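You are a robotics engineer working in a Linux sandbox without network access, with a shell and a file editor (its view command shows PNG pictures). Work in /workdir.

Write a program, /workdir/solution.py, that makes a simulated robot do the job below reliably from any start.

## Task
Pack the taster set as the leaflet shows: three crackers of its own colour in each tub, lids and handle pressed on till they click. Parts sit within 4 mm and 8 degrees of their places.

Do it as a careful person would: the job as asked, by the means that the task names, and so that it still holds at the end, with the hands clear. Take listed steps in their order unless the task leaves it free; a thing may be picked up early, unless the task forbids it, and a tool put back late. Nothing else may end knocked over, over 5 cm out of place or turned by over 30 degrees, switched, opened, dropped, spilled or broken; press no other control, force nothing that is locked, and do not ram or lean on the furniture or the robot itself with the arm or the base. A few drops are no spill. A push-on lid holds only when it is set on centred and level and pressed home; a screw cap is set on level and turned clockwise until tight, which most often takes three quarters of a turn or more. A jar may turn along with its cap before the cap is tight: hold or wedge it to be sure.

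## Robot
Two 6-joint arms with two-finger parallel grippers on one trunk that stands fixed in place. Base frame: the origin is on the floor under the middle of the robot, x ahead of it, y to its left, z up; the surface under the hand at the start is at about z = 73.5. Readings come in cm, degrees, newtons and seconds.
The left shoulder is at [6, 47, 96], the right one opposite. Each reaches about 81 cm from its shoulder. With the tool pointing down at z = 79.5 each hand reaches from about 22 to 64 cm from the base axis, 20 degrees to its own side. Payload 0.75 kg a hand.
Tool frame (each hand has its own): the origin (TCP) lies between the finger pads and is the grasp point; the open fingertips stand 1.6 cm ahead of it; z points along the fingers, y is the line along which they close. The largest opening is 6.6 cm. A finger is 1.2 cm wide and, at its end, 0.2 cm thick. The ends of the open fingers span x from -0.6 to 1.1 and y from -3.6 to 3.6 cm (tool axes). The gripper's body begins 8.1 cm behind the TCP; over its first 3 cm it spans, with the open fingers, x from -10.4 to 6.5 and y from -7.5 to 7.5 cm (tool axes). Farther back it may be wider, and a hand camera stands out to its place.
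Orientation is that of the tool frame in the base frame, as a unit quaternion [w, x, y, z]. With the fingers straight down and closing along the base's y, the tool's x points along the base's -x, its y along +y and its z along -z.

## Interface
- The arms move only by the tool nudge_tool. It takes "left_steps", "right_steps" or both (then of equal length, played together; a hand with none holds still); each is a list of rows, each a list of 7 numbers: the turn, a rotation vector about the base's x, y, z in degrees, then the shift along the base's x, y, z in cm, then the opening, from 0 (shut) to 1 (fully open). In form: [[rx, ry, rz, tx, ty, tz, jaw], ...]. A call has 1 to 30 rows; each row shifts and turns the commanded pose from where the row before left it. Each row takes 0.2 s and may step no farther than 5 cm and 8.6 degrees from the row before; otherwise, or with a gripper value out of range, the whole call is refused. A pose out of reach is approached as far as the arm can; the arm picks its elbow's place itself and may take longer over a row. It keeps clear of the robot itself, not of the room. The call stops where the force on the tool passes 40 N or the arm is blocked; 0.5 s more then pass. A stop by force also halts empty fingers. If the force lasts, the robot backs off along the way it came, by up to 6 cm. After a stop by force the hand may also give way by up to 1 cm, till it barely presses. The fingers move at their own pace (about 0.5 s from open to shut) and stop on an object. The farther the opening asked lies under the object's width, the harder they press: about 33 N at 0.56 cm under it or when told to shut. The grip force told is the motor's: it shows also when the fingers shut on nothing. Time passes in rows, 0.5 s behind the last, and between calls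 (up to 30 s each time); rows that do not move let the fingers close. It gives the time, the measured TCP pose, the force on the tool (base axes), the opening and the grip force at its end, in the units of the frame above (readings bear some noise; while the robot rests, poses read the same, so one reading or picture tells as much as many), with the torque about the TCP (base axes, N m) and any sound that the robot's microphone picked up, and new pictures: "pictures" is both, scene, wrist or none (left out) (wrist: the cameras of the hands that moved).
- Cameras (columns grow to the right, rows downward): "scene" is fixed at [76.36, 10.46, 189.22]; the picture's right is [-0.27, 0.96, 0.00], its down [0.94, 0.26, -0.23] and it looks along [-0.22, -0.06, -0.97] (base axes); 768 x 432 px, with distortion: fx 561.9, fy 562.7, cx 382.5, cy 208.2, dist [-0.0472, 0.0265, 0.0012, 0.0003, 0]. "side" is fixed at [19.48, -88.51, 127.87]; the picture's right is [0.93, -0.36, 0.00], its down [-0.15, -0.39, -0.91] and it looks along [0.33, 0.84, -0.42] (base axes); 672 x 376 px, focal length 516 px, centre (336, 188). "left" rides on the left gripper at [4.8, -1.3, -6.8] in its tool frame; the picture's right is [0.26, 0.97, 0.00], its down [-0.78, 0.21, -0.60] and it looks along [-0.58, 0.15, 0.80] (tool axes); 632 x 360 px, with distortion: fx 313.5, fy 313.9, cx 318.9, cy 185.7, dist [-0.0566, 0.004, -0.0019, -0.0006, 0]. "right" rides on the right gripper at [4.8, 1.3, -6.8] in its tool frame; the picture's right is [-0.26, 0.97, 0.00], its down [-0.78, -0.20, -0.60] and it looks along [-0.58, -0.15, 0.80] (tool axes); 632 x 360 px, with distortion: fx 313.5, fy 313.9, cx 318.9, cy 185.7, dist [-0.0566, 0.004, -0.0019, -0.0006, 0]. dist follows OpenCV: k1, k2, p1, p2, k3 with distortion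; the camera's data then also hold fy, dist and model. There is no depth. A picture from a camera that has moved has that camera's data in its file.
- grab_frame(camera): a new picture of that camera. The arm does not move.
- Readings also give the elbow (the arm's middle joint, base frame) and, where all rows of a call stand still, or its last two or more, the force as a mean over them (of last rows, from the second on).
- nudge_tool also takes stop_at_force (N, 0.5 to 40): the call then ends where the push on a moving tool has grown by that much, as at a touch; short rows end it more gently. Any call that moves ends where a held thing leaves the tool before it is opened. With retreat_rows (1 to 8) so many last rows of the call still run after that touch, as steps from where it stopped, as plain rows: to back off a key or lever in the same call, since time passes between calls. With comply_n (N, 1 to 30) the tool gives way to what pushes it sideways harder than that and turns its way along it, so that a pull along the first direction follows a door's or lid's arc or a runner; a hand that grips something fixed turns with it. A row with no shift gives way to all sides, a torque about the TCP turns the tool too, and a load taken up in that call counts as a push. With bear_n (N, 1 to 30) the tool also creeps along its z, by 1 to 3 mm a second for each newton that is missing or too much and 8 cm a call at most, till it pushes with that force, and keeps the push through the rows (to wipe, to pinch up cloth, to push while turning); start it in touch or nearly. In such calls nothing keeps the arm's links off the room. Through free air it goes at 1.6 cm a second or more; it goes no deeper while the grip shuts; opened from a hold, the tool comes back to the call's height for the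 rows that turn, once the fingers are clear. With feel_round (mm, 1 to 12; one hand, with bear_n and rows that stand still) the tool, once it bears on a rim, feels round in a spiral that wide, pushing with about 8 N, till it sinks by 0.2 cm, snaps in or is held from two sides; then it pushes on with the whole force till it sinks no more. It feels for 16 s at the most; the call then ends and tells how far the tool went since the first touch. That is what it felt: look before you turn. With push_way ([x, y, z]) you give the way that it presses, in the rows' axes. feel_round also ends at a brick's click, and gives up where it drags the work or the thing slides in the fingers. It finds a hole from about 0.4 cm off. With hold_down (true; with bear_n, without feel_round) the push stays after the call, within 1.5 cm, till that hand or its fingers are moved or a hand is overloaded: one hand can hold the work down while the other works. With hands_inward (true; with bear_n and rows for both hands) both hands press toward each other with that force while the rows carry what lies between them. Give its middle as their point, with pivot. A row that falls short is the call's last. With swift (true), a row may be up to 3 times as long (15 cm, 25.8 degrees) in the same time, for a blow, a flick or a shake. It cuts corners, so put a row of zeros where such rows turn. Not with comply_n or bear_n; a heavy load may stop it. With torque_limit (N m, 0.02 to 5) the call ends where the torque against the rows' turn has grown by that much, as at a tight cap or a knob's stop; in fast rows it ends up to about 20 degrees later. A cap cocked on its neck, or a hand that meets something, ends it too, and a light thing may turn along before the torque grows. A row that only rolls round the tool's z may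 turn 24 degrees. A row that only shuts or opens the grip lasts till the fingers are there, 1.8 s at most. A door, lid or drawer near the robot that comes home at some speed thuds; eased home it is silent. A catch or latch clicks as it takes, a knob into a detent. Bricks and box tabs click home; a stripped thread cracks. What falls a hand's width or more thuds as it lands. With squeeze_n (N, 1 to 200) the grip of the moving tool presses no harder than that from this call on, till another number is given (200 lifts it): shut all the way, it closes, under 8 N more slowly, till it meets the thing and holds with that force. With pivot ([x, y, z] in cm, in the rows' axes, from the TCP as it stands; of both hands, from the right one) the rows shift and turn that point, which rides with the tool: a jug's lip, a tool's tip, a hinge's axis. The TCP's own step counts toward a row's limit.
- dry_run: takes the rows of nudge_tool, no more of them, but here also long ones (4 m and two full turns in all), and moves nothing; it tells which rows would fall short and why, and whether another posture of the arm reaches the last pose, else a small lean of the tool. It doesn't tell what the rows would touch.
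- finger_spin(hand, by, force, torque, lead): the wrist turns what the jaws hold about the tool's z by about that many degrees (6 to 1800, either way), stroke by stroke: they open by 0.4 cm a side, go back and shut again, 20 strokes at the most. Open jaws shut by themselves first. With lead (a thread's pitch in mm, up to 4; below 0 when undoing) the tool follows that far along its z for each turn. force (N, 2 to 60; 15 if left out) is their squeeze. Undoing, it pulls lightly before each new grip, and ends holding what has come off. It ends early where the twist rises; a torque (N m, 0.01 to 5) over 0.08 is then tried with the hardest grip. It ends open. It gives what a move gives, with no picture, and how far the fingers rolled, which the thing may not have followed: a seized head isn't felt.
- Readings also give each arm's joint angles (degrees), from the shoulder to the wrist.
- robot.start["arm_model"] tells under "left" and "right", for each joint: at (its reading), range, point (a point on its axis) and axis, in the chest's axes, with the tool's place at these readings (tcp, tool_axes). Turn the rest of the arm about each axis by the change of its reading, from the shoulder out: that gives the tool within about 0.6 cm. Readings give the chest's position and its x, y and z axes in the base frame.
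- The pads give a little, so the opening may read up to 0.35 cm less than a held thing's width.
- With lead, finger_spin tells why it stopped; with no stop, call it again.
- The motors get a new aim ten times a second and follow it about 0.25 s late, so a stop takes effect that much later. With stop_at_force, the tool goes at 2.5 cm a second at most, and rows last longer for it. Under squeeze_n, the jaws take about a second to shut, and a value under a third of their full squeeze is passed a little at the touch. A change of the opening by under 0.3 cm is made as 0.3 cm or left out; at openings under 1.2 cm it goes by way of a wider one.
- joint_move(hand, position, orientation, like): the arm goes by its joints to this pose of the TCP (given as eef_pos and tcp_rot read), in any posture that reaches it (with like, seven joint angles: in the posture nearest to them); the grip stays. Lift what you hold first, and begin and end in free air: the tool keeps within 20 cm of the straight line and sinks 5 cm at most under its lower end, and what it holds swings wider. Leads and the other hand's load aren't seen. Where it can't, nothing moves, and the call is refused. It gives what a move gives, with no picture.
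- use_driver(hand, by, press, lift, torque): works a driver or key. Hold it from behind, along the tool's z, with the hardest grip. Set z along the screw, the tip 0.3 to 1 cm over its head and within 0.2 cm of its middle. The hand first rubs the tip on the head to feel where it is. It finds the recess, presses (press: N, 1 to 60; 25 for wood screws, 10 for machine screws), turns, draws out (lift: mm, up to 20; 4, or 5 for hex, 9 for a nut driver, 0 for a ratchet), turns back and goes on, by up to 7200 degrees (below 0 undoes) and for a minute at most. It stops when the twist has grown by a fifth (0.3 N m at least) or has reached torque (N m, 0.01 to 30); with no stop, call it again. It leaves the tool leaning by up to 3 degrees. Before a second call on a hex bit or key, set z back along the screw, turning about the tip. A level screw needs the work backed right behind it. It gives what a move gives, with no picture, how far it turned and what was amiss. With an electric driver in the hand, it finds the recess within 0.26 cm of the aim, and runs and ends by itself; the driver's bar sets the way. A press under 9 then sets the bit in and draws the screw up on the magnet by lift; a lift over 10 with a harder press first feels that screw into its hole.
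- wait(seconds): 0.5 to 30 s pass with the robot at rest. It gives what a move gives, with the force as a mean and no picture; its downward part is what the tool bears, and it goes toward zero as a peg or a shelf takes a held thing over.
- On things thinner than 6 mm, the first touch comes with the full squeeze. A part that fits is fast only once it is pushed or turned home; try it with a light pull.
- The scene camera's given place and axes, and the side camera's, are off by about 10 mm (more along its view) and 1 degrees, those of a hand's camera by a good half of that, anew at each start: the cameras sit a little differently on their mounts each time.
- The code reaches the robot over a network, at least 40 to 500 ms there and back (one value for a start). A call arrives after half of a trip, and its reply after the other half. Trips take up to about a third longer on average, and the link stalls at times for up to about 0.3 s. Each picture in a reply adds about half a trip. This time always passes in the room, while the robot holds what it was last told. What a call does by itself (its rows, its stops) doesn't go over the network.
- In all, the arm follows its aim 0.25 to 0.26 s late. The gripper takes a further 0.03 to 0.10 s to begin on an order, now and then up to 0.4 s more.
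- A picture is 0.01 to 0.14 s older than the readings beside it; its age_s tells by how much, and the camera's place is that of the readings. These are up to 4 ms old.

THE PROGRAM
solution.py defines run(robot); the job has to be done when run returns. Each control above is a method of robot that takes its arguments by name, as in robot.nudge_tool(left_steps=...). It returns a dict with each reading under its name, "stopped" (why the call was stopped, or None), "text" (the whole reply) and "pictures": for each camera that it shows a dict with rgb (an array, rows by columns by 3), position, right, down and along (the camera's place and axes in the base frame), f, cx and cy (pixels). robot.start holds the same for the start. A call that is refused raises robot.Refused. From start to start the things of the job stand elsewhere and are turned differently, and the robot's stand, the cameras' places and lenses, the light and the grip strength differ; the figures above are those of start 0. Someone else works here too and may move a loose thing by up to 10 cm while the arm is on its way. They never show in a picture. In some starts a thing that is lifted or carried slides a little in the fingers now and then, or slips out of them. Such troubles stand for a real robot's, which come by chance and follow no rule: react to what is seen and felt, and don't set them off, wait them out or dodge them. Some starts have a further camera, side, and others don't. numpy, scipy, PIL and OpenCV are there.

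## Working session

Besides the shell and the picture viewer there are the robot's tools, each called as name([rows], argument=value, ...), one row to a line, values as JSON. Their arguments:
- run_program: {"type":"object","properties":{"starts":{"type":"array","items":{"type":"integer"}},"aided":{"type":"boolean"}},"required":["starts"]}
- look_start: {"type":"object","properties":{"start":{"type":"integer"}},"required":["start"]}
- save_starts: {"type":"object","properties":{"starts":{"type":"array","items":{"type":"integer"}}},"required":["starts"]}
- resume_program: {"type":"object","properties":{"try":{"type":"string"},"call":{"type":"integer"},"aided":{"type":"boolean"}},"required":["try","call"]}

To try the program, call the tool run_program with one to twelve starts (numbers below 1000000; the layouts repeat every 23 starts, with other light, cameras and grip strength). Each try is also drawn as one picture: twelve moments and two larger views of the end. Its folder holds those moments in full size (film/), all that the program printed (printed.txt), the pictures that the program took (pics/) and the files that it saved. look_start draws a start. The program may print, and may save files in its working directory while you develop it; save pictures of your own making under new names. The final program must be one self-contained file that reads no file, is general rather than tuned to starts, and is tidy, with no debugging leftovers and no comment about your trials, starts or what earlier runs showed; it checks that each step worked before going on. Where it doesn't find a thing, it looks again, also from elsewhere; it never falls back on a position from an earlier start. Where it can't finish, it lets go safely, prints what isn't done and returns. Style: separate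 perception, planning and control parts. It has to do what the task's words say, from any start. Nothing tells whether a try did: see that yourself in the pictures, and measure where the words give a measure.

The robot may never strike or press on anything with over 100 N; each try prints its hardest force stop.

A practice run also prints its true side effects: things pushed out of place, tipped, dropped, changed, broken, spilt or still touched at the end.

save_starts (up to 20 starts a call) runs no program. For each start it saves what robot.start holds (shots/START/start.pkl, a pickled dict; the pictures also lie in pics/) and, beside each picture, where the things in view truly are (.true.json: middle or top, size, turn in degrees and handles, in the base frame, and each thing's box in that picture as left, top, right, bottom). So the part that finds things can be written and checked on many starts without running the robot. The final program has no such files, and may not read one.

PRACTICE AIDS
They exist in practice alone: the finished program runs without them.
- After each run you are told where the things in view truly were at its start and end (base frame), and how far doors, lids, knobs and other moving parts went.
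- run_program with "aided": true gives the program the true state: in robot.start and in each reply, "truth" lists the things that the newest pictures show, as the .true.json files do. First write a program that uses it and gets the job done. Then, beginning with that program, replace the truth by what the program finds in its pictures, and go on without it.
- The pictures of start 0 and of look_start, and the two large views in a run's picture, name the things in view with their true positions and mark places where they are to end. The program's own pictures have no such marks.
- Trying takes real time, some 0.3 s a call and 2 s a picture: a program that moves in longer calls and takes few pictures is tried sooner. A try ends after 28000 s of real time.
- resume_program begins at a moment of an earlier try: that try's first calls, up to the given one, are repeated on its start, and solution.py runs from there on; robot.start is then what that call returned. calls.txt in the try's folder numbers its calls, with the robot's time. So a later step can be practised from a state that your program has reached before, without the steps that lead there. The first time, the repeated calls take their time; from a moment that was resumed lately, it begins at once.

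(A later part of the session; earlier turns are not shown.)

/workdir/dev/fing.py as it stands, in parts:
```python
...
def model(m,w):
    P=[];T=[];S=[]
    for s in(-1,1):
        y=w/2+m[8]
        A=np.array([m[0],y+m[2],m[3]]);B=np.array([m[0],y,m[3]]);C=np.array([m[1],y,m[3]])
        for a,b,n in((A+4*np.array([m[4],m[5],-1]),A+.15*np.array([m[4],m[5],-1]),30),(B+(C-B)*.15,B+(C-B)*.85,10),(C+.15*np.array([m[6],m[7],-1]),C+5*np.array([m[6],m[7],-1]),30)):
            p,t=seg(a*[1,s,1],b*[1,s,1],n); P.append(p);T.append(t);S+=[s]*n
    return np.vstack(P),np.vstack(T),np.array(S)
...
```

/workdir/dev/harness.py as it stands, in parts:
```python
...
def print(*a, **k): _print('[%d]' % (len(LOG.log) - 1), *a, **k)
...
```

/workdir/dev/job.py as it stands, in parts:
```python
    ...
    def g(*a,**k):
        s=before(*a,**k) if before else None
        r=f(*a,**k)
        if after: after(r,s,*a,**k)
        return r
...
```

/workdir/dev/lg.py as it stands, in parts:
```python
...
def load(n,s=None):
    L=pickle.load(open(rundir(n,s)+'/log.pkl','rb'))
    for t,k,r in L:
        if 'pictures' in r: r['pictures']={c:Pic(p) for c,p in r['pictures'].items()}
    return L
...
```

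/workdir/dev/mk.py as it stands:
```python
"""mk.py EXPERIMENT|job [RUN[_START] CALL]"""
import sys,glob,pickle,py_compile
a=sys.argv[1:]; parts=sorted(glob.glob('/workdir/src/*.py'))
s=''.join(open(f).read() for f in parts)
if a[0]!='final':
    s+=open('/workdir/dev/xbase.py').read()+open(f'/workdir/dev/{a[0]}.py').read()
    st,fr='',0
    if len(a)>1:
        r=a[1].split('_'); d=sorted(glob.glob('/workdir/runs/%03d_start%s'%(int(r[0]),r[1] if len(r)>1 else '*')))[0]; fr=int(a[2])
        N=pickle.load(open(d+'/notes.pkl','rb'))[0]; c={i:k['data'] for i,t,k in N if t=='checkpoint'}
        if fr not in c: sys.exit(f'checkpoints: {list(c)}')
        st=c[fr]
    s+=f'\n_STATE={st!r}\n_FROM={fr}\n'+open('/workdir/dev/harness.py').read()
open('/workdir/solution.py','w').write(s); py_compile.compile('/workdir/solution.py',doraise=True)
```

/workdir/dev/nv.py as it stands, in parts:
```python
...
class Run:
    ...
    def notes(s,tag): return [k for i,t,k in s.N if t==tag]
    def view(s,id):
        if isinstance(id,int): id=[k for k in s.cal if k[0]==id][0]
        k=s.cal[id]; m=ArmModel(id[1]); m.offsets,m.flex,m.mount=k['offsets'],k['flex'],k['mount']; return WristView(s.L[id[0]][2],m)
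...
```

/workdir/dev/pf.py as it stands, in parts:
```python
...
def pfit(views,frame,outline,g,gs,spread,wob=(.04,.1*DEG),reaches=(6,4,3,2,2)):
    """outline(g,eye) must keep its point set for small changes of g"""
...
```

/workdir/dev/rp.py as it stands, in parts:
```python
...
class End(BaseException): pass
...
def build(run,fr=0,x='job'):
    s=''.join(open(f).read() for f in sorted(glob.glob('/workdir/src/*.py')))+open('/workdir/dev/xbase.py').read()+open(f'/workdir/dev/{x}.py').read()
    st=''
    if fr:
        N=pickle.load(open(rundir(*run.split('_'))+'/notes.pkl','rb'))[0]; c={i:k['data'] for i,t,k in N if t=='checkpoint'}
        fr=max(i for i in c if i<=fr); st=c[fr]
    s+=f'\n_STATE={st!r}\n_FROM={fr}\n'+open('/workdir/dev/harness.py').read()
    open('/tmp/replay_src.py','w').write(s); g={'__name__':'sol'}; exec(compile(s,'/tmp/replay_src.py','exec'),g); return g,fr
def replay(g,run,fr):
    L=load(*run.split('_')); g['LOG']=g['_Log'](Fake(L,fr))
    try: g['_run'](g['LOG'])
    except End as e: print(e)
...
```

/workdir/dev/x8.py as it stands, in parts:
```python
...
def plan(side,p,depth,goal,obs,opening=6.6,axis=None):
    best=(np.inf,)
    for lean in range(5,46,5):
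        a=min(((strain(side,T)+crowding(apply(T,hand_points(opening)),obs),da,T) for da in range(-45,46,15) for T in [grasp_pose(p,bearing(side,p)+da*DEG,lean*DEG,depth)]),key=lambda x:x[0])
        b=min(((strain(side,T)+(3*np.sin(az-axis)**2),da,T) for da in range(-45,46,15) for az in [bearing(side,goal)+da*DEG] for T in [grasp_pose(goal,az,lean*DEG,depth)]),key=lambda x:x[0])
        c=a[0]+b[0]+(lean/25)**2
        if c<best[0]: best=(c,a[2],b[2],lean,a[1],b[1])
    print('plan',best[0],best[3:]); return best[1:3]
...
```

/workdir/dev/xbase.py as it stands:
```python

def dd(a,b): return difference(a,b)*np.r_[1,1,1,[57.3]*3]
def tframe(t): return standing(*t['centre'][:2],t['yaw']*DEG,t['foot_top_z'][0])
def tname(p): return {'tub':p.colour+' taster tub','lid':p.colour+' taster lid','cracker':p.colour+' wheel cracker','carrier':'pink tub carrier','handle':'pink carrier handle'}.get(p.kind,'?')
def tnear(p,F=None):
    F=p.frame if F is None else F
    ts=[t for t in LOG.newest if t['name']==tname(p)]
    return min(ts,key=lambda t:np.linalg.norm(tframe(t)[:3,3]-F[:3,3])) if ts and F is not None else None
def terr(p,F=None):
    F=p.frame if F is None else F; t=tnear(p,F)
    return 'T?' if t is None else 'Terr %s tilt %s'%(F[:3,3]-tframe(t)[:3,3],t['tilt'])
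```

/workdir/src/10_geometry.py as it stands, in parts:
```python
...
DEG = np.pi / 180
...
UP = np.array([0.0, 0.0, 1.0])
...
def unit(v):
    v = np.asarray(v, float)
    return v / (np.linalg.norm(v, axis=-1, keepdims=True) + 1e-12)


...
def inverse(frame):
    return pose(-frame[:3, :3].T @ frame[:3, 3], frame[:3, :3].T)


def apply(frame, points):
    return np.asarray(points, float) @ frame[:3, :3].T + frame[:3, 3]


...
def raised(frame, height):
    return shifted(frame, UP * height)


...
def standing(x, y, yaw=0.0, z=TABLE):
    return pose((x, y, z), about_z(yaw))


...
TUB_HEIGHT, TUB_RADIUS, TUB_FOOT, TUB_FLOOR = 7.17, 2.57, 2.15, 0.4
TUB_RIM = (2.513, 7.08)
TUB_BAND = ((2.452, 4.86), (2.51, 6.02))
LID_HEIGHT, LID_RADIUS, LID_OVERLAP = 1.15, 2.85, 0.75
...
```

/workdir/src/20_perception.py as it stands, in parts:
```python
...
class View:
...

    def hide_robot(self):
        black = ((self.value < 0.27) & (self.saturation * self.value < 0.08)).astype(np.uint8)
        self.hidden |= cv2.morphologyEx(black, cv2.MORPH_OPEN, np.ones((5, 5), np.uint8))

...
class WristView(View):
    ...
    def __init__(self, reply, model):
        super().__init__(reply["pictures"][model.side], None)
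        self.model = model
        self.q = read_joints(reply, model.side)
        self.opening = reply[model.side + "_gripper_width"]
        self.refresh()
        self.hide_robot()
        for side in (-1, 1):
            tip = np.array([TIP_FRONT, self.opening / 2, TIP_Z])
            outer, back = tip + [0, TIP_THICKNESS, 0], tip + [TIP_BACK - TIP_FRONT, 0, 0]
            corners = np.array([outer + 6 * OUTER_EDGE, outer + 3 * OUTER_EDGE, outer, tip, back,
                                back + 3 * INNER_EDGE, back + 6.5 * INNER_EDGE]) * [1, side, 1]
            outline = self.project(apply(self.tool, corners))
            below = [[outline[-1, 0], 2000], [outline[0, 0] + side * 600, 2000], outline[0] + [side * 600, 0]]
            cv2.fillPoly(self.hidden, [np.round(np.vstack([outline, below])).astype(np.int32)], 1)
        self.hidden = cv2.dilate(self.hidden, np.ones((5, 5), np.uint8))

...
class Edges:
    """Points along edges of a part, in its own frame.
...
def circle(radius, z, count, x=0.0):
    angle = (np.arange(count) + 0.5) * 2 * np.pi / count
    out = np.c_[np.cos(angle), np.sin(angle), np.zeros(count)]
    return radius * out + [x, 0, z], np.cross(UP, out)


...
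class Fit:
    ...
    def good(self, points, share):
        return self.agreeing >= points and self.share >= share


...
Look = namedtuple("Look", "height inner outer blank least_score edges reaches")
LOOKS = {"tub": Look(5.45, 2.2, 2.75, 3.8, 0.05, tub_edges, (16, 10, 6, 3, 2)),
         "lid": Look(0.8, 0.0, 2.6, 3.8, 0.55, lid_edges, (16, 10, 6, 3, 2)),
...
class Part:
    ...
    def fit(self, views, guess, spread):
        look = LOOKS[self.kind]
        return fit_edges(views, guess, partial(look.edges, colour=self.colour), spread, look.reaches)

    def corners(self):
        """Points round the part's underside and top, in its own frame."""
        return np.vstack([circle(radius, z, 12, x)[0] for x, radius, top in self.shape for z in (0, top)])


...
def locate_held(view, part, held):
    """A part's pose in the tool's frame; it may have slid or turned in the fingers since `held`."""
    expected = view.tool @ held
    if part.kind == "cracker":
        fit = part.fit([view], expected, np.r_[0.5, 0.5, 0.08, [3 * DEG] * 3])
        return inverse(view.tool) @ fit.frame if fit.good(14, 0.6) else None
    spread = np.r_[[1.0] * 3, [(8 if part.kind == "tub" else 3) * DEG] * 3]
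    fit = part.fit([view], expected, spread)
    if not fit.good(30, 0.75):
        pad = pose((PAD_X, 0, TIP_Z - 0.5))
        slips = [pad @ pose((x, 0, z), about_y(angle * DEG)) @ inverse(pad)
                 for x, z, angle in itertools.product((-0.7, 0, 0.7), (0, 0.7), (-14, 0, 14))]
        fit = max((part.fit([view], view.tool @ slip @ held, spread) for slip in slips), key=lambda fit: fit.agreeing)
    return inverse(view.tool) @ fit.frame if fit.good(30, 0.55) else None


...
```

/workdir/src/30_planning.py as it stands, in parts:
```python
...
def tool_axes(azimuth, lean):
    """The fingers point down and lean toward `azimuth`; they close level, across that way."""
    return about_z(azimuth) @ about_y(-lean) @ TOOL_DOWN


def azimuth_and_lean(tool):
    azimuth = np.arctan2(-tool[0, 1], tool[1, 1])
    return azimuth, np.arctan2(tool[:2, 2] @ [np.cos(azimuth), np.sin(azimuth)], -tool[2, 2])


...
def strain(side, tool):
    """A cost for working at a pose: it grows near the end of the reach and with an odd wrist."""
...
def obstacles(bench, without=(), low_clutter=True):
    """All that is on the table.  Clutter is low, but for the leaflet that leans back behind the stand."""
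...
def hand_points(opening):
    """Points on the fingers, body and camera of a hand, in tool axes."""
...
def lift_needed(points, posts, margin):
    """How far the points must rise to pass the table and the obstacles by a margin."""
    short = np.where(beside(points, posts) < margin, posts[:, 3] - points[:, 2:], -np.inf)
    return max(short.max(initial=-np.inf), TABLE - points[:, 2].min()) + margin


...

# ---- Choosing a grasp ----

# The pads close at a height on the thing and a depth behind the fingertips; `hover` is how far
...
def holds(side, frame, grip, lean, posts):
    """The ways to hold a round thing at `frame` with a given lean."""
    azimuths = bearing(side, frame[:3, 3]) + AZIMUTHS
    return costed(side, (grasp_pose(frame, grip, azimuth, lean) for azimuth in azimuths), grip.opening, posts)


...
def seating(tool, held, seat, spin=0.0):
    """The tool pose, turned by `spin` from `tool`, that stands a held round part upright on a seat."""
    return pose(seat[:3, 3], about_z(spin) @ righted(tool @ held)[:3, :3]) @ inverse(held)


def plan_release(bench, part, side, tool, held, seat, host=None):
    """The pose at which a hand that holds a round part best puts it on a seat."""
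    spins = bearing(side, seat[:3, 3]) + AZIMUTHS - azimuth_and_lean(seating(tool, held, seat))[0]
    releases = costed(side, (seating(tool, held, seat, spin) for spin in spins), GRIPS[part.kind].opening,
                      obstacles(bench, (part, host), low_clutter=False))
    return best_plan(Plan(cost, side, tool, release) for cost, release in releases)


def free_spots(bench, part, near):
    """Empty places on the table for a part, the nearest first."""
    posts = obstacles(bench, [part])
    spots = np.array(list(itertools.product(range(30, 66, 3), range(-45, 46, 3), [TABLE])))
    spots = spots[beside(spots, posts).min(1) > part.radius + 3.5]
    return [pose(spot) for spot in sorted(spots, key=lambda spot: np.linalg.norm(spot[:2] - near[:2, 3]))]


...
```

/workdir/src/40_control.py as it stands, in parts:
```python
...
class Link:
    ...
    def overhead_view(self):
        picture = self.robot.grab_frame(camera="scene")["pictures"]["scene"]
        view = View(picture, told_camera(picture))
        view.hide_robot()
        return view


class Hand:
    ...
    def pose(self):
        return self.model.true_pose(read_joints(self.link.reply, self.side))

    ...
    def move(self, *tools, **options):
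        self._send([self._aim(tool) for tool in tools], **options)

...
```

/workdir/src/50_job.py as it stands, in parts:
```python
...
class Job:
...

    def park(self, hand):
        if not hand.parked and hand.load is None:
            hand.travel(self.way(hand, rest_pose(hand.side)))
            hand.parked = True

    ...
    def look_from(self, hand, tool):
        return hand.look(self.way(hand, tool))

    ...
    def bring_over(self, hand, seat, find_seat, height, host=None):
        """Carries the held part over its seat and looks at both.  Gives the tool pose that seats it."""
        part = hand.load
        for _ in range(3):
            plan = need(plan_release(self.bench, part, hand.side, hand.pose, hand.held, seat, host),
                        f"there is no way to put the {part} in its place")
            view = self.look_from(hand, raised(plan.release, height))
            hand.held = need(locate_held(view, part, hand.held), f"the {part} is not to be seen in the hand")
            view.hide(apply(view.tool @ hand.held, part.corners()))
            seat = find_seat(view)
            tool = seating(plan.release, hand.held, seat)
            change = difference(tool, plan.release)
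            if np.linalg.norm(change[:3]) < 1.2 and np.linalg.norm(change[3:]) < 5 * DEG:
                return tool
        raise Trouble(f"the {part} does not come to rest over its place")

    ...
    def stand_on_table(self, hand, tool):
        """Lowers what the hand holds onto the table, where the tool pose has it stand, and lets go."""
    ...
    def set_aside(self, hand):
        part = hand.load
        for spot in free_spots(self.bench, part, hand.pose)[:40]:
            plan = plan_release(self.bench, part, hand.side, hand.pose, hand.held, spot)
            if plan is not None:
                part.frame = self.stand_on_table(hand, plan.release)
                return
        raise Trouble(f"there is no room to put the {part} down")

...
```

View /tmp/m.png

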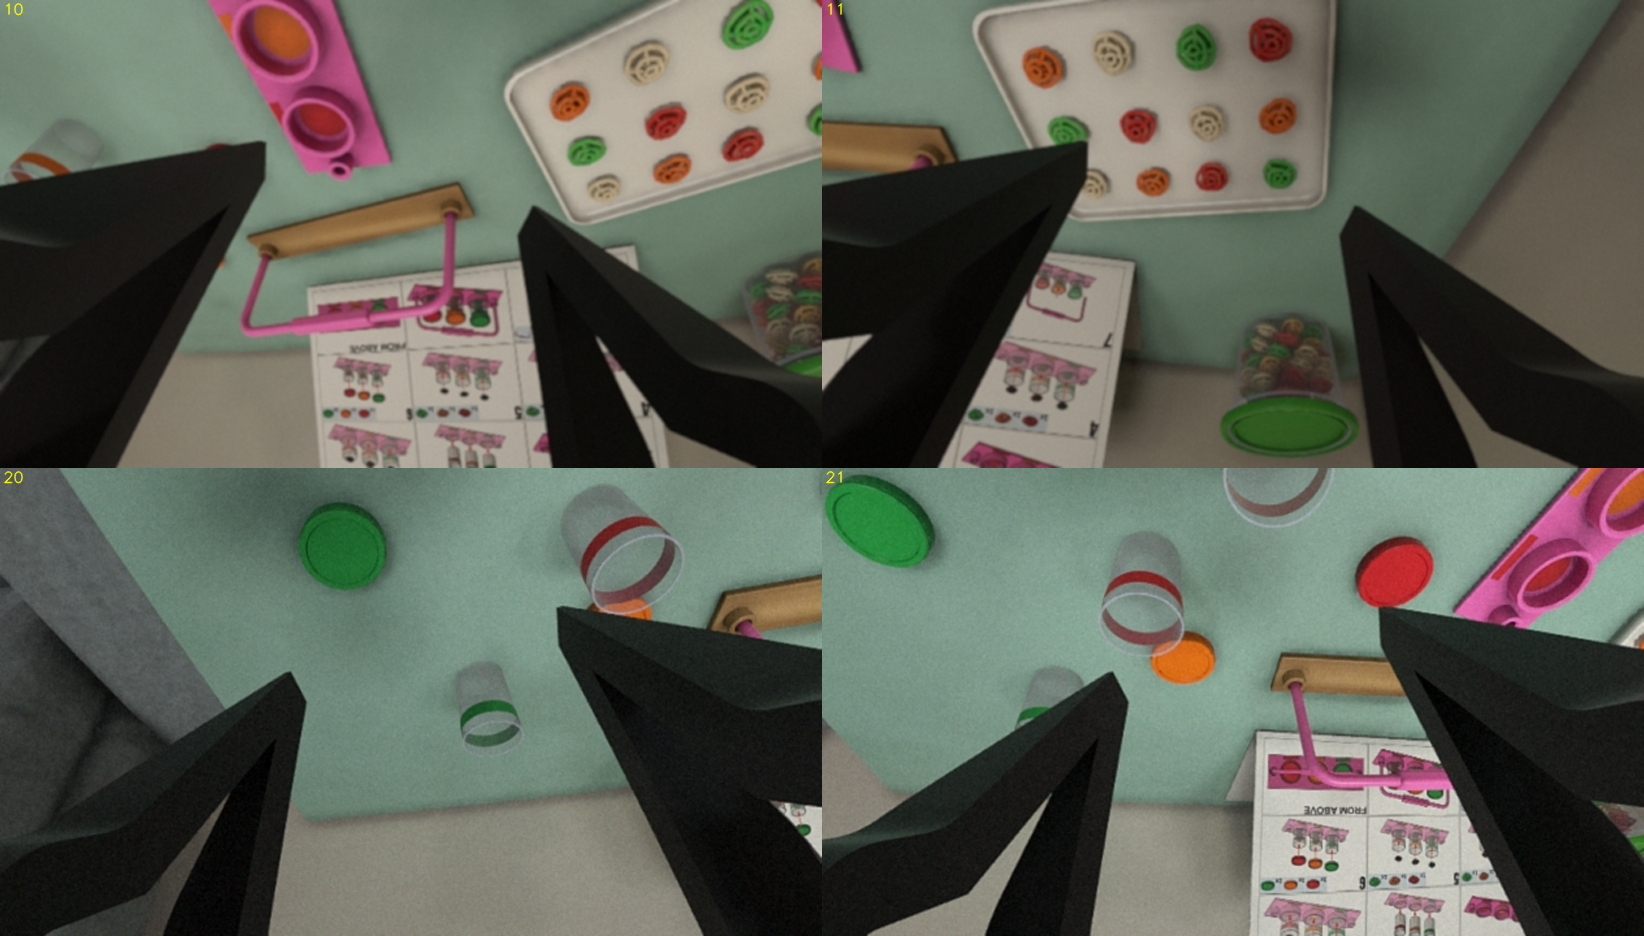

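```bash
cd /workdir; cat > /tmp/a.py <<'E'
import sys; sys.path.insert(0,'/workdir/dev')
from nv import *
R=Run(19)
def outline(c):
    def f(g,eye):
        pieces=[Edges(*circle(g[0],g[1],72),tint="clear",width=0.12)]
        for (radius,z),(r0,z0),way in zip(((g[2],g[3]),(g[4],g[5])),TUB_BAND,(1,-1)):
            p0,t=circle(r0,z0,60); b=np.sum(unit(eye-p0)*np.cross(t,UP),1); p,t=circle(radius,z,60)
            pieces.append(Edges(p,t,np.abs(b)>.15,c,p+way*UP))
        return pieces
    return f
g0=[*TUB_RIM,*TUB_BAND[0],*TUB_BAND[1]]
for c,ids in (('green',(20,21,45,48)),('red',(20,21,22,23,107,110)),('orange',(22,23,24,92,94)),('green',(65,76,78,81))):
    vs=[]
    for i in ids:
        try: vs.append(R.view(i))
        except Exception as e: print('no',i)
    F=[k for k in R.notes('again') if k['id'][0]==ids[-1]][0]['found']; F=standing(*F[:2,3])
    pfit(vs,F,outline(c),g0,[.2]*6,[1,1,.01,1e-5,1e-5,1e-5],wob=(.1,.2*DEG),reaches=(10,6,4,3,2,2))
E
python /tmp/a.py; python dev/rp.py 19 164 2>&1 | tail -12
```

```text
n 490 med 0.18 g [2.574, 6.589, 2.511, 5.273, 2.56, 6.48] +- [0.02 0.08 0.02 0.08 0.02 0.08] D [ 0.21 -0.05  0.   -0.   -0.    0.  ]
[[ 0.08 -0.05  0.05  0.    0.08  0.  ]
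 [ 0.   -0.03  0.02  0.01  0.01 -0.  ]
 [-0.02  0.04  0.01 -0.11 -0.09  0.  ]
 [-0.06  0.04  0.01 -0.1  -0.12  0.  ]]
n 886 med 0.14 g [2.519, 7.386, 2.485, 5.192, 2.533, 6.355] +- [0.01 0.06 0.01 0.07 0.01 0.07] D [ 0.15 -0.04  0.   -0.   -0.    0.  ]
[[ 0.1   0.07  0.01 -0.08  0.02  0.  ]
 [ 0.08 -0.02 -0.03 -0.03  0.03  0.  ]
 [ 0.03 -0.09  0.06  0.03 -0.06  0.  ]
 [-0.   -0.02  0.02  0.03 -0.06  0.  ]
 [-0.11  0.02  0.09 -0.09 -0.1   0.  ]
 [-0.1   0.03  0.09 -0.1  -0.16  0.  ]]
n 805 med 0.13 g [2.504, 7.358, 2.469, 5.164, 2.521, 6.321] +- [0.01 0.07 0.01 0.08 0.01 0.07] D [ 0.12 -0.02  0.   -0.   -0.    0.  ]
[[ 0.11 -0.04  0.02 -0.05  0.05  0.  ]
 [ 0.03 -0.02  0.03 -0.01 -0.01 -0.  ]
 [ 0.04  0.02 -0.03 -0.02  0.07  0.  ]
 [-0.08  0.02  0.1  -0.05 -0.19  0.  ]
 [-0.1   0.02  0.1  -0.05 -0.18  0.  ]]
n 564 med 0.14 g [2.514, 7.217, 2.48, 4.98, 2.535, 6.13] +- [0.01 0.06 0.01 0.07 0.01 0.07] D [ 0.03 -0.04  0.   -0.   -0.    0.  ]
[[-0.02 -0.02 -0.01  0.03  0.03  0.  ]
 [ 0.05  0.02  0.1  -0.05 -0.01  0.  ]
 [-0.02 -0.02 -0.01 -0.06 -0.03  0.  ]
 [-0.01  0.02  0.01 -0.08 -0.04  0.  ]]
[164] CHECKPOINT green cracker
[164]   plan left cost 0.3 lean 12 az -0>-0
[165]   find green cracker [-0.06 -0.18 -0.  ] (29 0.97) Terr [ 0.15 -0.15 -0.  ] tilt 0
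[169]   find green cracker [ 0.03 -0.07 -0.  ] (20 1.00) Terr [ 0.18 -0.21 -0.01] tilt 0
[172]   grip 2.91 4.0 at [-0.24  0.07 -0.08 -0.02 -0.   -0.04]
[173]   held None (13 0.81) Terr [0.11 0.01 0.02] tilt 1
[173] Packing the green cracker: the green cracker is not to be seen in the hand.
[173] Packing the green cracker: there is no room to put the green cracker down.
[173] Packing the green cracker: there is no room to put the green cracker down.
[173] Packing the green cracker: there is no room to put the green cracker down.
[173] NOT DONE the green cracker could not be packed
[174]   IN [('gtu', [0.0, 0.1, 4.3], 0), ('gcr', [0.3, -0.3, 1.9], 180), ('gcr', [-0.2, -0.1, 11.0], 1), ('otu', [-0.2, 0.0, 4.3], 0), ('ocr', [-0.3, 0.1, 1.9], 0), ('rtu', [-0.1, 0.1, 4.3], 0), ('rcr', [-0.1, 0.3, 1.9], 0)]
```

```bash
cd /workdir; cat > /tmp/a.py <<'E'
import sys; sys.path.insert(0,'/workdir/dev')
import rp
g,fr=rp.build('19',164)
def sa(self,hand):
    globals().update({k:v for k,v in g.items() if k!='print'})
    part=hand.load; sp=free_spots(self.bench,part,hand.pose); print(len(sp),[s[:2,3] for s in sp[:5]])
    t=seating(hand.pose,hand.held,sp[0]); print(t,apply(t,hand_points(4.2))[:,2].min(),strain(hand.side,t))
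    raise rp.End('x')
g['Job'].set_aside=sa
rp.replay(g,'19',fr)
E
python /tmp/a.py | tail
```

```text
[169]   find green cracker [ 0.03 -0.07 -0.  ] (20 1.00) Terr [ 0.18 -0.21 -0.01] tilt 0
[172]   grip 2.91 4.0 at [-0.24  0.07 -0.08 -0.02 -0.   -0.04]
[173]   held None (13 0.81) Terr [0.11 0.01 0.02] tilt 1
[173] Packing the green cracker: the green cracker is not to be seen in the hand.
205 [array([39., 12.]), array([39.,  9.]), array([39., 15.]), array([39.,  6.]), array([36., 21.])]
[[-0.52  0.85  0.11 38.87]
 [ 0.83  0.53 -0.18 12.2 ]
 [-0.21 -0.   -0.98 75.45]
 [ 0.    0.    0.    1.  ]] 73.60621466387829 0.034563952652010385
x
```

```bash
cd /workdir; python - <<'E'
import re
def sub(f,a,b):
    s=open(f).read(); assert s.count(a)==1,(f,a,s.count(a)); open(f,'w').write(s.replace(a,b))
sub('src/10_geometry.py','TUB_RIM = (2.513, 7.08)\nTUB_BAND = ((2.452, 4.86), (2.51, 6.02))','TUB_RIM = (2.513, 7.19)\nTUB_BAND = ((2.478, 4.97), (2.53, 6.12))')
sub('src/20_perception.py','LOOKS = {"tub": Look(5.45,','LOOKS = {"tub": Look(5.55,')
sub('src/20_perception.py','''    def hide_robot(self):
        black = ((self.value < 0.27) & (self.saturation * self.value < 0.08)).astype(np.uint8)
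        self.hidden |= cv2.morphologyEx(black, cv2.MORPH_OPEN, np.ones((5, 5), np.uint8))''','''    def hide_robot(self, breadth):
        """Marks black patches at least `breadth` pixels across as hidden."""
        black = ((self.value < 0.27) & (self.saturation * self.value < 0.06)).astype(np.uint8)
        self.hidden |= cv2.morphologyEx(black, cv2.MORPH_OPEN, np.ones((breadth, breadth), np.uint8))''')
sub('src/20_perception.py','        self.hide_robot()\n','        self.hide_robot(17)\n')
sub('src/40_control.py','view.hide_robot()','view.hide_robot(5)')
sub('src/20_perception.py','return inverse(view.tool) @ fit.frame if fit.good(14, 0.6) else None','return inverse(view.tool) @ fit.frame if fit.good(8, 0.6) else held')
sub('src/30_planning.py','''# ---- Choosing a grasp ----
''','''def look_over_pose(model, release, seat, height):
    """A pose about `height` above a release from which the seat shows beside what the hand holds."""
    azimuth, lean = azimuth_and_lean(release)
    axes, camera = tool_axes(azimuth, min(lean, 12 * DEG)), model.mount[:3, 3]
    sight = axes @ [-0.36, 0.22 * np.sign(camera[1]), 1]
    drop = release[2, 3] + height + (axes @ camera)[2] - seat[2, 3]
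    return pose(seat[:3, 3] + sight * drop / sight[2] - axes @ camera, axes)


# ---- Choosing a grasp ----
''')
sub('src/50_job.py','view = self.look_from(hand, raised(plan.release, height))','view = self.look_from(hand, self.made_clear(hand, look_over_pose(hand.model, plan.release, seat, height)))')
sub('src/50_job.py','''    def park(self, hand):''','''    def made_clear(self, hand, tool):
        """The pose, raised if need be till the hand and its load are well above everything."""
        points = apply(tool, np.vstack([hand_points(hand.opening), apply(hand.held, hand.load.corners())]))
        return raised(tool, max(lift_needed(points, obstacles(self.bench, [hand.load]), 1.8), 0))

    def park(self, hand):''')
sub('src/50_job.py','''            if np.linalg.norm(change[:3]) < 1.2 and np.linalg.norm(change[3:]) < 5 * DEG:
                return tool''','''            if np.linalg.norm(change[:3]) < 1.2 and np.linalg.norm(change[3:]) < 5 * DEG:
                hand.move(self.made_clear(hand, raised(tool, height - 1)))
                return tool''')
sub('src/50_job.py','''            plan = plan_release(self.bench, part, hand.side, hand.pose, hand.held, spot)
            if plan is not None:
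                part.frame = self.stand_on_table(hand, plan.release)''','''            plan = plan_release(self.bench, part, hand.side, hand.pose, hand.held, raised(spot, 0.5))
            if plan is not None:
                part.frame = self.stand_on_table(hand, raised(plan.release, -0.5))''')
E
python dev/mk.py job 19 164
```

```text
(no output)
```

resume_program(try="019_start1", call=164, aided=true)

```text
start 1: the program ran to its end; ended at 996 s after 341 calls; force stops 0; side effects: none; picture: runs/020_start1/film.png
truly, at the start (base frame, cm): pink tub carrier middle [44.7, 6.6, 74.7], turned -6.0 degrees; green taster tub middle [71.8, -32.3, 77.1], turned -70.0 degrees; green wheel cracker middle [52.6, 35.9, 74.7], turned -120.0 degrees; green wheel cracker middle [60.8, 25.9, 74.7], turned 152.0 degrees; green wheel cracker middle [61.9, 43.7, 74.7], turned -76.0 degrees; orange taster tub middle [47.3, -19.3, 77.1], turned 60.0 degrees; orange wheel cracker middle [55.6, 24.8, 74.7], turned -84.0 degrees; orange wheel cracker middle [56.7, 42.5, 74.7], turned 98.0 degrees; orange wheel cracker middle [64.7, 32.9, 74.7], turned 82.0 degrees; red taster tub middle [57.4, -24.8, 77.1], turned 146.0 degrees; red wheel cracker middle [51.3, 40.8, 74.7], turned 96.0 degrees; red wheel cracker middle [59.3, 31.7, 74.7], turned -2.0 degrees; red wheel cracker middle [63.2, 38.0, 74.7], turned -175.0 degrees; green taster lid middle [57.3, -41.8, 74.1], turned -29.0 degrees; orange taster lid middle [66.6, -21.1, 74.1], turned -121.0 degrees; red taster lid middle [54.9, -6.4, 74.1], turned 90.0 degrees
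truly, at the end (base frame, cm): pink tub carrier middle [28.4, 3.3, 74.7], turned -90.0 degrees; green taster tub middle [28.4, 10.5, 77.8], turned -32.0 degrees; green wheel cracker middle [28.0, 10.1, 75.4], turned 75.0 degrees; green wheel cracker middle [28.4, 11.1, 77.1], turned 119.0 degrees; green wheel cracker middle [28.4, 9.6, 78.5], turned -137.0 degrees; orange taster tub middle [28.4, 3.5, 77.8], turned 92.0 degrees; orange wheel cracker middle [28.5, 4.1, 77.1], turned -114.0 degrees; orange wheel cracker middle [28.4, 3.4, 75.4], turned 40.0 degrees; orange wheel cracker middle [28.3, 2.6, 78.5], turned 5.0 degrees; red taster tub middle [28.4, -3.9, 77.8], turned -168.0 degrees; red wheel cracker middle [28.2, -4.1, 77.1], turned 34.0 degrees; red wheel cracker middle [28.6, -3.6, 78.7], turned -52.0 degrees; red wheel cracker middle [28.3, -3.6, 75.4], turned 147.0 degrees; green taster lid middle [28.4, 10.5, 81.2], turned 34.0 degrees; orange taster lid middle [28.4, 3.5, 81.2], turned -78.0 degrees; red taster lid middle [28.3, -3.9, 81.3], turned 142.0 degrees
), ('ocr', [-0.8, 0.1, 3.6], 0), ('ocr', [-0.1, 0.0, 1.9], 0), ('ocr', [0.7, -0.1, 5.0], 50), ('oli', [-0.2, 0.0, 7.7], 0)]
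[426] CHECKPOINT red lid
[426]   plan right cost 1.1 lean 24 az -0>-0
[427]   find red lid [-0.04 -0.14  0.21] (72 1.00) Terr [ 0.02 -0.19  0.21] tilt 0
[431]   arrive 4 [0.04 0.03 0.08] [ 0.2  -0.46 -0.1 ]
[432]   find red lid [-0.02  0.02  0.02] (51 1.00) Terr [ 0.   -0.17  0.22] tilt 0
[435]   grip 5.7 12.9 at [ 0.1  -0.03  0.07  0.32 -0.55 -0.29]
[436]   held [-0.05 -0.01  0.04  0.12 -1.08 -0.05] (52 0.87) Terr [-0.07 -0.22  0.98] tilt 13
[436]   seated red tub [-0.15  0.15  0.01 -0.22 -0.21  0.  ] True (76 0.78) Terr [ 0.03 -0.09  0.01] tilt 0
[441]   arrive 4 [-0.05 -0.03  0.11] [-0.26  0.22  0.21]
[448] !! stopped in row 2 (right hand): the held thing left the tool; the commanded pose is now the measured one None
[448]      press [0.08 0.03 0.18] [0.9, 2.6, 5.3] 
[448]      press [ 0.04 -0.05  0.11] [-1.3, -4.2, 9.2] 
[448]      press [ 0.01 -0.13 -0.11] [1.1, 2.4, 11.8] 
[448]      press [-0.13 -0.34 -0.45] [-0.3, 1.2, 14.7] 
[448]      press [-0.67 -1.5  -2.12] [2.1, 4.0, 7.3] 
[448]      press [-0.74 -1.56 -2.22] [0.0, 1.7, 10.2] 
[448]      press [-1.32 -2.6  -3.73] [-0.8, -1.0, -0.4] 
[448] Packing the red lid: stopped in row 2 (right hand): the held thing left the tool.
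[466]   carrier [ 0.17 -0.02 -0.03 -0.27  0.14  0.03] (156 0.96) Terr [ 0.17 -0.12 -0.03] tilt 0
[466] stock red lid None stand (array([66. ,  1.2]), 96)
[466] Packing the red lid: the red lid is not to be seen.
[484]   carrier [ 0.14  0.   -0.02 -0.33  0.34  0.04] (159 0.97) Terr [ 0.14 -0.1  -0.02] tilt 0
[484] stock red lid None stand (array([66. ,  1.2]), 96)
[484] Packing the red lid: the red lid is not to be seen.
[502]   carrier [ 0.13  0.   -0.04 -0.35  0.27  0.09] (160 0.98) Terr [ 0.13 -0.1  -0.04] tilt 0
[502] stock red lid None stand (array([66. ,  1.2]), 96)
[502] Packing the red lid: the red lid is not to be seen.
[502] NOT DONE the red lid could not be packed
[504]   IN [('gtu', [0.0, 0.0, 4.3], 0), ('gcr', [0.4, -0.4, 1.9], 180), ('gcr', [-0.6, 0.0, 3.6], 177), ('gcr', [0.9, 0.0, 5.0], 47), ('otu', [-0.2, 0.0, 4.3], 0), ('ocr', [-0.8, 0.1, 3.6], 0), ('ocr', [-0.1, 0.0, 1.9], 0), ('ocr', [0.7, -0.1, 5.0], 50), ('rtu', [-0.0, 0.0, 4.3], 0), ('rcr', [0.2, -0.2, 3.6], 0), ('rcr', [-0.3, 0.2, 5.2], 0), ('rcr', [-0.3, -0.1, 1.9], 0), ('gli', [0.0, 0.0, 7.7], 0), ('oli', [-0.2, 0.0, 7.7], 0), ('rli', [-0.0, -0.1, 7.8], 0)]
[505] real s 715 cpu 23
```

```bash
cd /workdir; cut -c1-230 runs/020_start1/printed.txt | head -150
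```

```text
[164] CHECKPOINT green cracker
[164]   plan left cost 0.3 lean 12 az -0>-0
[165]   find green cracker [-0.04 -0.17 -0.  ] (40 1.00) Terr [ 0.17 -0.14 -0.  ] tilt 0
[168]   find green cracker [ 0.04 -0.05  0.01] (36 0.90) Terr [ 0.22 -0.19  0.01] tilt 0
[172]   grip 2.89 3.9 at [-0.01  0.01 -0.01 -0.01 -0.01 -0.15]
[173]   held [-0.06 -0.03  0.04  1.49  2.32 -0.27] (18 0.82) Terr [0.03 0.03 0.08] tilt 1
[173]   seated green tub [ 0.02 -0.01  0.01 -0.41  0.03 -0.  ] True (124 0.98) Terr [ 0.07 -0.08  0.01] tilt 0
[178]   arrive 4 [0.05 0.02 0.02] [0.31 0.14 0.08]
[179]   let go green cracker [28.59 10.53 80.62] F [0.5, -0.3, 4.1] w 2.89
[182]   seated green tub [ 0.06  0.08  0.04 -0.4  -0.05 -0.  ] True (163 0.96) Terr [ 0.11 -0.08  0.04] tilt 0
[182]   IN [('gtu', [-0.1, 0.1, 4.3], 0), ('gcr', [0.2, -0.3, 1.9], 180), ('gcr', [-0.6, 0.3, 3.6], 170)]
[182] CHECKPOINT orange cracker
[182]   plan left cost 0.4 lean 16 az -0>0
[183]   find orange cracker [ 0.09 -0.05 -0.  ] (35 0.88) Terr [ 0.13 -0.08 -0.  ] tilt 0
[186]   find orange cracker [ 0.05 -0.03  0.01] (35 0.88) Terr [ 0.18 -0.1   0.01] tilt 0
[189]   grip 2.91 4.3 at [-0.15 -0.   -0.11  0.05  0.28  0.04]
[190]   held [-0.04 -0.01  0.02  1.1  -0.01 -0.38] (18 0.86) Terr [0.06 0.06 0.23] tilt 5
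[190]   seated orange tub [-0.01  0.11  0.05 -0.43  0.17 -0.  ] False (65 0.50) Terr [ 0.12 -0.18  0.05] tilt 0
[190] Packing the orange cracker: the orange tub is not in its socket.
[194]   let go orange cracker [39.01  6.   73.62] F [-7.1, 8.9, 12.8] w 2.91
[213]   carrier [ 0.13 -0.01 -0.04 -0.36  0.46 -0.06] (161 0.99) Terr [ 0.13 -0.11 -0.04] tilt 0
[213] stock orange cracker ([55.7, 24.7], 0.1); red cracker ([51.4, 40.7], 0.1); green cracker ([62.0, 43.6], 0.1); orange cracker ([39.0, 6.1], 0.1); red cracker ([59.4, 31.8], 0.1); green lid ([57.0, -41.9], 0.3); orange lid ([6
[213]   plan left cost 0.0 lean 0 az -0>0
[215]   find orange cracker [0.09 0.03 0.  ] (40 1.00) Terr [ 0.15 -0.09 -0.  ] tilt 0
[218]   find orange cracker [-0.01 -0.03  0.  ] (35 0.88) Terr [ 0.15 -0.12  0.  ] tilt 0
[221]   grip 2.81 4.4 at [ 0.15 -0.03  0.12 -0.04 -0.17  0.06]
[222]   held [ 0.    0.05 -0.    0.52 -1.14 -0.19] (22 0.96) Terr [ 0.23 -0.02  0.18] tilt 1
[222]   seated orange tub [-0.03  0.2   0.05 -0.44  0.18 -0.  ] True (63 0.57) Terr [ 0.1  -0.11  0.05] tilt 0
[228]   arrive 5 [ 0.02  0.03 -0.05] [ 0.33 -0.17  0.11]
[229]   let go orange cracker [28.5   3.47 80.67] F [1.4, -1.5, 4.8] w 2.81
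[232]   seated orange tub [-0.03  0.17  0.1  -0.46 -0.25 -0.  ] True (115 0.73) Terr [ 0.2  -0.14  0.1 ] tilt 0
[232]   IN [('otu', [-0.2, -0.1, 4.3], 0), ('ocr', [-0.7, -0.1, 3.6], 0), ('ocr', [-0.1, -0.1, 1.9], 0)]
[232] CHECKPOINT red cracker
[232]   plan left cost 0.1 lean 4 az -0>0
[233]   find red cracker [-0.02 -0.03 -0.  ] (38 0.95) Terr [ 0.07 -0.12 -0.  ] tilt 0
[236]   find red cracker [0.05 0.01 0.  ] (36 0.90) Terr [ 0.11 -0.11 -0.  ] tilt 0
[239]   grip 2.83 4.7 at [ 0.1  -0.04  0.01  0.09 -0.08 -0.  ]
[240]   held [ 0.04 -0.09  0.02 -0.33  2.23  0.14] (20 0.87) Terr [-0.01  0.03  0.31] tilt 1
[240]   seated red tub [ 0.09  0.01  0.12 -0.83  0.24  0.  ] True (77 0.64) Terr [ 0.09 -0.23  0.12] tilt 0
[243]   arrive 2 [-0.03 -0.01 -0.  ] [-0.08  0.03  0.02]
[244]   let go red cracker [28.64 -4.02 81.06] F [1.4, -1.7, 4.3] w 2.81
[247]   seated red tub [ 0.17  0.04  0.18 -0.62 -0.15 -0.  ] True (133 0.81) Terr [ 0.17 -0.2   0.18] tilt 0
[247]   IN [('rtu', [-0.1, 0.1, 4.3], 0), ('rcr', [0.5, -0.1, 3.6], 9), ('rcr', [-0.6, 0.1, 1.9], 0)]
[247] CHECKPOINT green cracker
[247]   plan left cost 0.1 lean 4 az -0>-0
[248]   find green cracker [ 0.08  0.06 -0.  ] (39 0.97) Terr [ 0.21 -0.01 -0.  ] tilt 0
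[251]   find green cracker [ 0.02 -0.01  0.  ] (35 0.88) Terr [ 0.22 -0.02 -0.  ] tilt 0
[254]   grip 2.77 5.6 at [-0.12 -0.02 -0.14 -0.    0.95  0.16]
[255]   held [-0.04 -0.07  0.01 -1.59  0.76  0.19] (17 0.81) Terr [ 0.06 -0.07  0.06] tilt 1
[255]   seated green tub [ 0.    0.11  0.   -0.52  0.15  0.  ] True (117 1.00) Terr [ 0.06 -0.07  0.  ] tilt 0
[258]   arrive 2 [ 0.   -0.    0.04] [ 0.14  0.19 -0.21]
[259]   let go green cracker [28.6  10.64 80.63] F [-0.1, -0.7, 4.1] w 2.75
[262]   seated green tub [ 0.03  0.09  0.05 -0.48 -0.16 -0.  ] True (153 0.94) Terr [ 0.18 -0.09  0.05] tilt 0
[262]   IN [('gtu', [-0.1, 0.0, 4.3], 0), ('gcr', [0.2, -0.3, 1.9], 180), ('gcr', [-0.7, 0.1, 3.6], 180), ('gcr', [0.6, -0.1, 5.2], 29)]
[262] CHECKPOINT orange cracker
[262]   plan left cost 0.0 lean 0 az -0>0
[263]   find orange cracker [ 0.05 -0.17  0.  ] (36 0.90) Terr [ 0.19 -0.11  0.  ] tilt 0
[266]   find orange cracker [-0.   -0.01 -0.  ] (26 0.79) Terr [ 0.18 -0.12 -0.  ] tilt 0
[269]   grip 2.91 3.9 at [ 0.06  0.05  0.09  0.12 -0.05  0.17]
[270]   held [ 0.07  0.12 -0.01  1.95 -0.51 -0.04] (22 0.81) Terr [ 0.32 -0.   -0.01] tilt 0
[270]   seated orange tub [-0.08  0.12  0.06 -0.48  0.1  -0.  ] False (65 0.52) Terr [ 0.15 -0.19  0.06] tilt 0
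[270] Packing the orange cracker: the orange tub is not in its socket.
[273]   let go orange cracker [38.76 15.15 73.51] F [0.2, -0.9, 3.8] w 2.91
[292]   carrier [ 0.15  0.01 -0.04 -0.34  0.32  0.08] (162 0.99) Terr [ 0.15 -0.09 -0.04] tilt 0
[292] stock orange cracker ([38.7, 15.2], 0.1); red cracker ([59.4, 31.8], 0.1); green lid ([57.0, -41.9], 0.3); orange lid ([66.8, -21.3], 0.3); red lid ([55.3, -6.4], 0.4) stand (array([66. ,  1.2]), 96)
[292]   plan left cost 0.0 lean 0 az -0>0
[294]   find orange cracker [-0.04 -0.1  -0.  ] (35 0.90) Terr [ 0.13 -0.12 -0.  ] tilt 0
[297]   find orange cracker None (16 0.73) Terr [ 0.13 -0.12 -0.  ] tilt 0
[297] Packing the orange cracker: the orange cracker is not where it was.
[315]   carrier [ 0.16 -0.02 -0.04 -0.38  0.31 -0.07] (161 0.99) Terr [ 0.16 -0.12 -0.04] tilt 0
[315] stock orange cracker ([38.6, 15.2], 0.1); red cracker ([59.4, 31.8], 0.1); green lid ([57.1, -41.9], 0.2); orange lid ([66.8, -21.3], 0.2); red lid ([55.0, -6.4], 0.1) stand (array([66. ,  1.2]), 96)
[315]   plan left cost 0.0 lean 0 az -0>0
[317]   find orange cracker [-0.01 -0.08 -0.  ] (34 0.85) Terr [ 0.12 -0.1  -0.  ] tilt 0
[320]   find orange cracker [-0.   -0.02  0.  ] (19 0.68) Terr [ 0.12 -0.12  0.  ] tilt 0
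[323]   grip 2.89 5.9 at [ 0.12 -0.04  0.09 -0.28 -0.26  0.07]
[324]   held [ 0.01  0.11 -0.01  1.99 -0.35 -0.01] (21 0.81) Terr [0.18 0.06 0.11] tilt 0
[324]   seated orange tub [-0.14  0.15  0.05 -0.49  0.02  0.  ] False (60 0.50) Terr [ 0.12 -0.17  0.05] tilt 0
[324] Packing the orange cracker: the orange tub is not in its socket.
[327]   let go orange cracker [38.78  3.11 73.64] F [-1.3, 0.4, 7.8] w 2.89
[346]   carrier [ 0.2  -0.01 -0.03 -0.27  0.22 -0.01] (162 0.99) Terr [ 0.2  -0.11 -0.03] tilt 0
[346] stock orange cracker ([38.6, 3.2], 0.1); red cracker ([59.4, 31.8], 0.1); green lid ([57.0, -41.9], 0.3); orange lid ([66.8, -21.3], 0.3); red lid ([55.0, -6.5], 0.1) stand (array([66. ,  1.2]), 96)
[346]   plan left cost 0.0 lean 4 az -0>0
[348]   find orange cracker [ 0.06 -0.21  0.01] (34 0.85) Terr [ 0.16 -0.2   0.  ] tilt 0
[351]   find orange cracker [ 0.01 -0.09 -0.  ] (31 0.84) Terr [ 0.17 -0.28  0.  ] tilt 0
[355]   grip 2.77 5.8 at [ 0.04 -0.06 -0.09 -0.13 -0.07 -0.01]
[356]   held [ 0.02  0.04  0.    1.41 -0.   -0.09] (20 0.87) Terr [ 0.23 -0.1  -0.04] tilt 0
[356]   seated orange tub [-0.15  0.13  0.05 -0.48  0.   -0.  ] True (71 0.55) Terr [ 0.15 -0.18  0.05] tilt 0
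[359]   arrive 2 [-0.05 -0.03  0.07] [ 0.12  0.11 -0.24]
[360]   let go orange cracker [28.49  3.37 80.78] F [0.4, -2.0, 4.1] w 2.77
[363]   seated orange tub [-0.07  0.16  0.09 -0.42 -0.2  -0.  ] True (136 0.83) Terr [ 0.14 -0.14  0.09] tilt 0
[363]   IN [('otu', [-0.2, 0.0, 4.3], 0), ('ocr', [-0.7, 0.1, 3.6], 0), ('ocr', [-0.1, 0.0, 1.9], 0), ('ocr', [0.7, -0.1, 5.0], 50)]
[363] CHECKPOINT red cracker
[363]   plan left cost 0.1 lean 4 az -0>-0
[364]   find red cracker [ 0.09 -0.11  0.  ] (34 0.85) Terr [ 0.17 -0.02 -0.  ] tilt 0
[367]   find red cracker [ 0.04 -0.02  0.  ] (34 0.85) Terr [ 0.22 -0.04 -0.  ] tilt 0
[371]   grip 2.83 3.6 at [ 0.01 -0.03 -0.06 -0.02 -0.01 -0.14]
[372]   held [ 0.02  0.08  0.01  0.79  0.31 -0.05] (23 1.00) Terr [0.18 0.03 0.28] tilt 2
[372]   seated red tub [-0.    0.01  0.11 -0.58  0.46  0.  ] True (76 0.74) Terr [ 0.08 -0.23  0.11] tilt 0
[375]   arrive 2 [ 0.03 -0.03  0.09] [ 0.1  -0.29 -0.02]
[376]   let go red cracker [28.62 -4.   81.06] F [0.6, -1.3, 4.8] w 2.81
[379]   seated red tub [-0.01  0.01  0.16 -0.63 -0.15 -0.  ] True (136 0.83) Terr [ 0.17 -0.23  0.16] tilt 0
[379]   IN [('rtu', [-0.1, 0.0, 4.3], 0), ('rcr', [0.2, -0.3, 3.6], 0), ('rcr', [-0.6, 0.4, 5.2], 10), ('rcr', [-0.6, 0.0, 1.9], 0)]
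[379] CHECKPOINT green lid
[379]   plan right cost 0.8 lean 20 az -0>-0
[381] !! MOVED green taster lid [57.3, -41.8, 74.1] -29.0 [52.7, -39.6, 74.1] -30.0 0
[381]   find green lid [-3.5   1.82  0.06] (53 0.91) Terr [ 0.8  -0.49  0.38] tilt 0
[381]   plan right cost 1.2 lean 20 az 24>-0
[382] !! MOVED green taster lid [52.7, -39.6, 74.1] -30.0 [51.8, -39.1, 74.1] -30.0 0
[382]   find green lid [-1.8   0.86 -0.02] (68 1.00) Terr [-0.1  -0.13  0.37] tilt 0
[382]   plan right cost 1.3 lean 16 az -0>-0
[383]   find green lid [-0.03  0.06 -0.  ] (71 0.99) Terr [-0.13 -0.07  0.36] tilt 0
[386]   find green lid [0.03 0.   0.01] (67 0.94) Terr [-0.1  -0.07  0.38] tilt 0
[389]   grip 5.66 15.7 at [ 0.05 -0.1   0.09 -0.15  0.21 -0.19]
[390]   held [-0.05 -0.02  0.03 -0.12 -1.11  0.04] (53 0.90) Terr [ 0.05 -0.13  0.38] tilt 4
[390]   seated green tub [-0.04  0.15 -0.02 -0.34 -0.23  0.  ] True (88 0.98) Terr [ 0.18 -0.03 -0.02] tilt 0
[397]   arrive 6 [0.05 0.01 0.07] [-0.07 -0.16  0.09]
[403]      press [ 0.04 -0.    0.16] [1.7, 3.6, 4.5] 
[403]      press [0.06 0.07 0.06] [2.4, 7.4, 8.9] 
[403]      press [-0.   -0.05  0.04] [4.0, 9.6, 14.4] 
[403]      press [-0.06 -0.17 -0.41] [1.1, 3.4, 15.0] 
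[403]      press [-0.22 -0.42 -0.76] [-2.7, -5.8, 16.2] snap
[403]      press [-0.25 -0.34 -0.76] [1.9, 4.7, 1.6] 
[403]   let go green lid [28.31 10.27 79.84] F [1.9, 4.7, 1.6] w 5.64
[405]   IN [('gtu', [0.0, 0.0, 4.3], 0), ('gcr', [0.4, -0.4, 1.9], 180), ('gcr', [-0.6, 0.0, 3.6], 178), ('gcr', [0.8, 0.0, 5.0], 47), ('gli', [0.0, 0.0, 7.7], 0)]
[405] CHECKPOINT orange lid
[405]   plan right cost 1.8 lean 28 az -0>-0
[406]   find orange lid [-0.21  0.07  0.2 ] (72 1.00) Terr [-0.04 -0.13  0.33] tilt 0
[409]   find orange lid [-0.    0.01 -0.01] (63 0.98) Terr [-0.04 -0.12  0.32] tilt 0
[412]   grip 5.64 15.9 at [-0.11 -0.05 -0.11 -0.38  0.11 -0.17]
[413]   held [-0.23 -0.02  0.    0.29 -1.77 -0.15] (53 0.90) Terr [-0.08 -0.25  1.23] tilt 17
[413]   seated orange tub [-0.18  0.23  0.01 -0.24 -0.18  0.  ] True (76 0.85) Terr [ 0.02 -0.07  0.01] tilt 0
[420]   arrive 6 [-0.    0.06  0.01] [ 0.3  -0.05  0.17]
[424]      press [0.16 0.08 0.27] [0.1, 1.8, 5.7] 
[424]      press [ 0.12 -0.02  0.09] [1.1, 4.6, 8.9] 
[424]      press [ 0.09 -0.11 -0.04] [1.0, 1.0, 13.1] snap
[424]      press [ 0.11 -0.09 -0.02] [-0.2, -2.3, 3.2] 
[424]   let go orange lid [28.51  3.37 80.61] F [-0.2, -2.3, 3.2] w 5.64
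[426]   IN [('otu', [-0.2, 0.0, 4.3], 0), ('ocr', [-0.8, 0.1, 3.6], 0), ('ocr', [-0.1, 0.0, 1.9], 0), ('ocr', [0.7, -0.1, 5.0], 50), ('oli', [-0.2, 0.0, 7.7], 0)]
[426] CHECKPOINT red lid
[426]   plan right cost 1.1 lean 24 az -0>-0
[427]   find red lid [-0.04 -0.14  0.21] (72 1.00) Terr [ 0.02 -0.19  0.21] tilt 0
[431]   arrive 4 [0.04 0.03 0.08] [ 0.2  -0.46 -0.1 ]
[432]   find red lid [-0.02  0.02  0.02] (51 1.00) Terr [ 0.   -0.17  0.22] tilt 0
[435]   grip 5.7 12.9 at [ 0.1  -0.03  0.07  0.32 -0.55 -0.29]
[436]   held [-0.05 -0.01  0.04  0.12 -1.08 -0.05] (52 0.87) Terr [-0.07 -0.22  0.98] tilt 13
[436]   seated red tub [-0.15  0.15  0.01 -0.22 -0.21  0.  ] True (76 0.78) Terr [ 0.03 -0.09  0.01] tilt 0
[441]   arrive 4 [-0.05 -0.03  0.11] [-0.26  0.22  0.21]
[448] !! stopped in row 2 (right hand): the held thing left the tool; the commanded pose is now the measured one None
[448]      press [0.08 0.03 0.18] [0.9, 2.6, 5.3] 
[448]      press [ 0.04 -0.05  0.11] [-1.3, -4.2, 9.2] 
```

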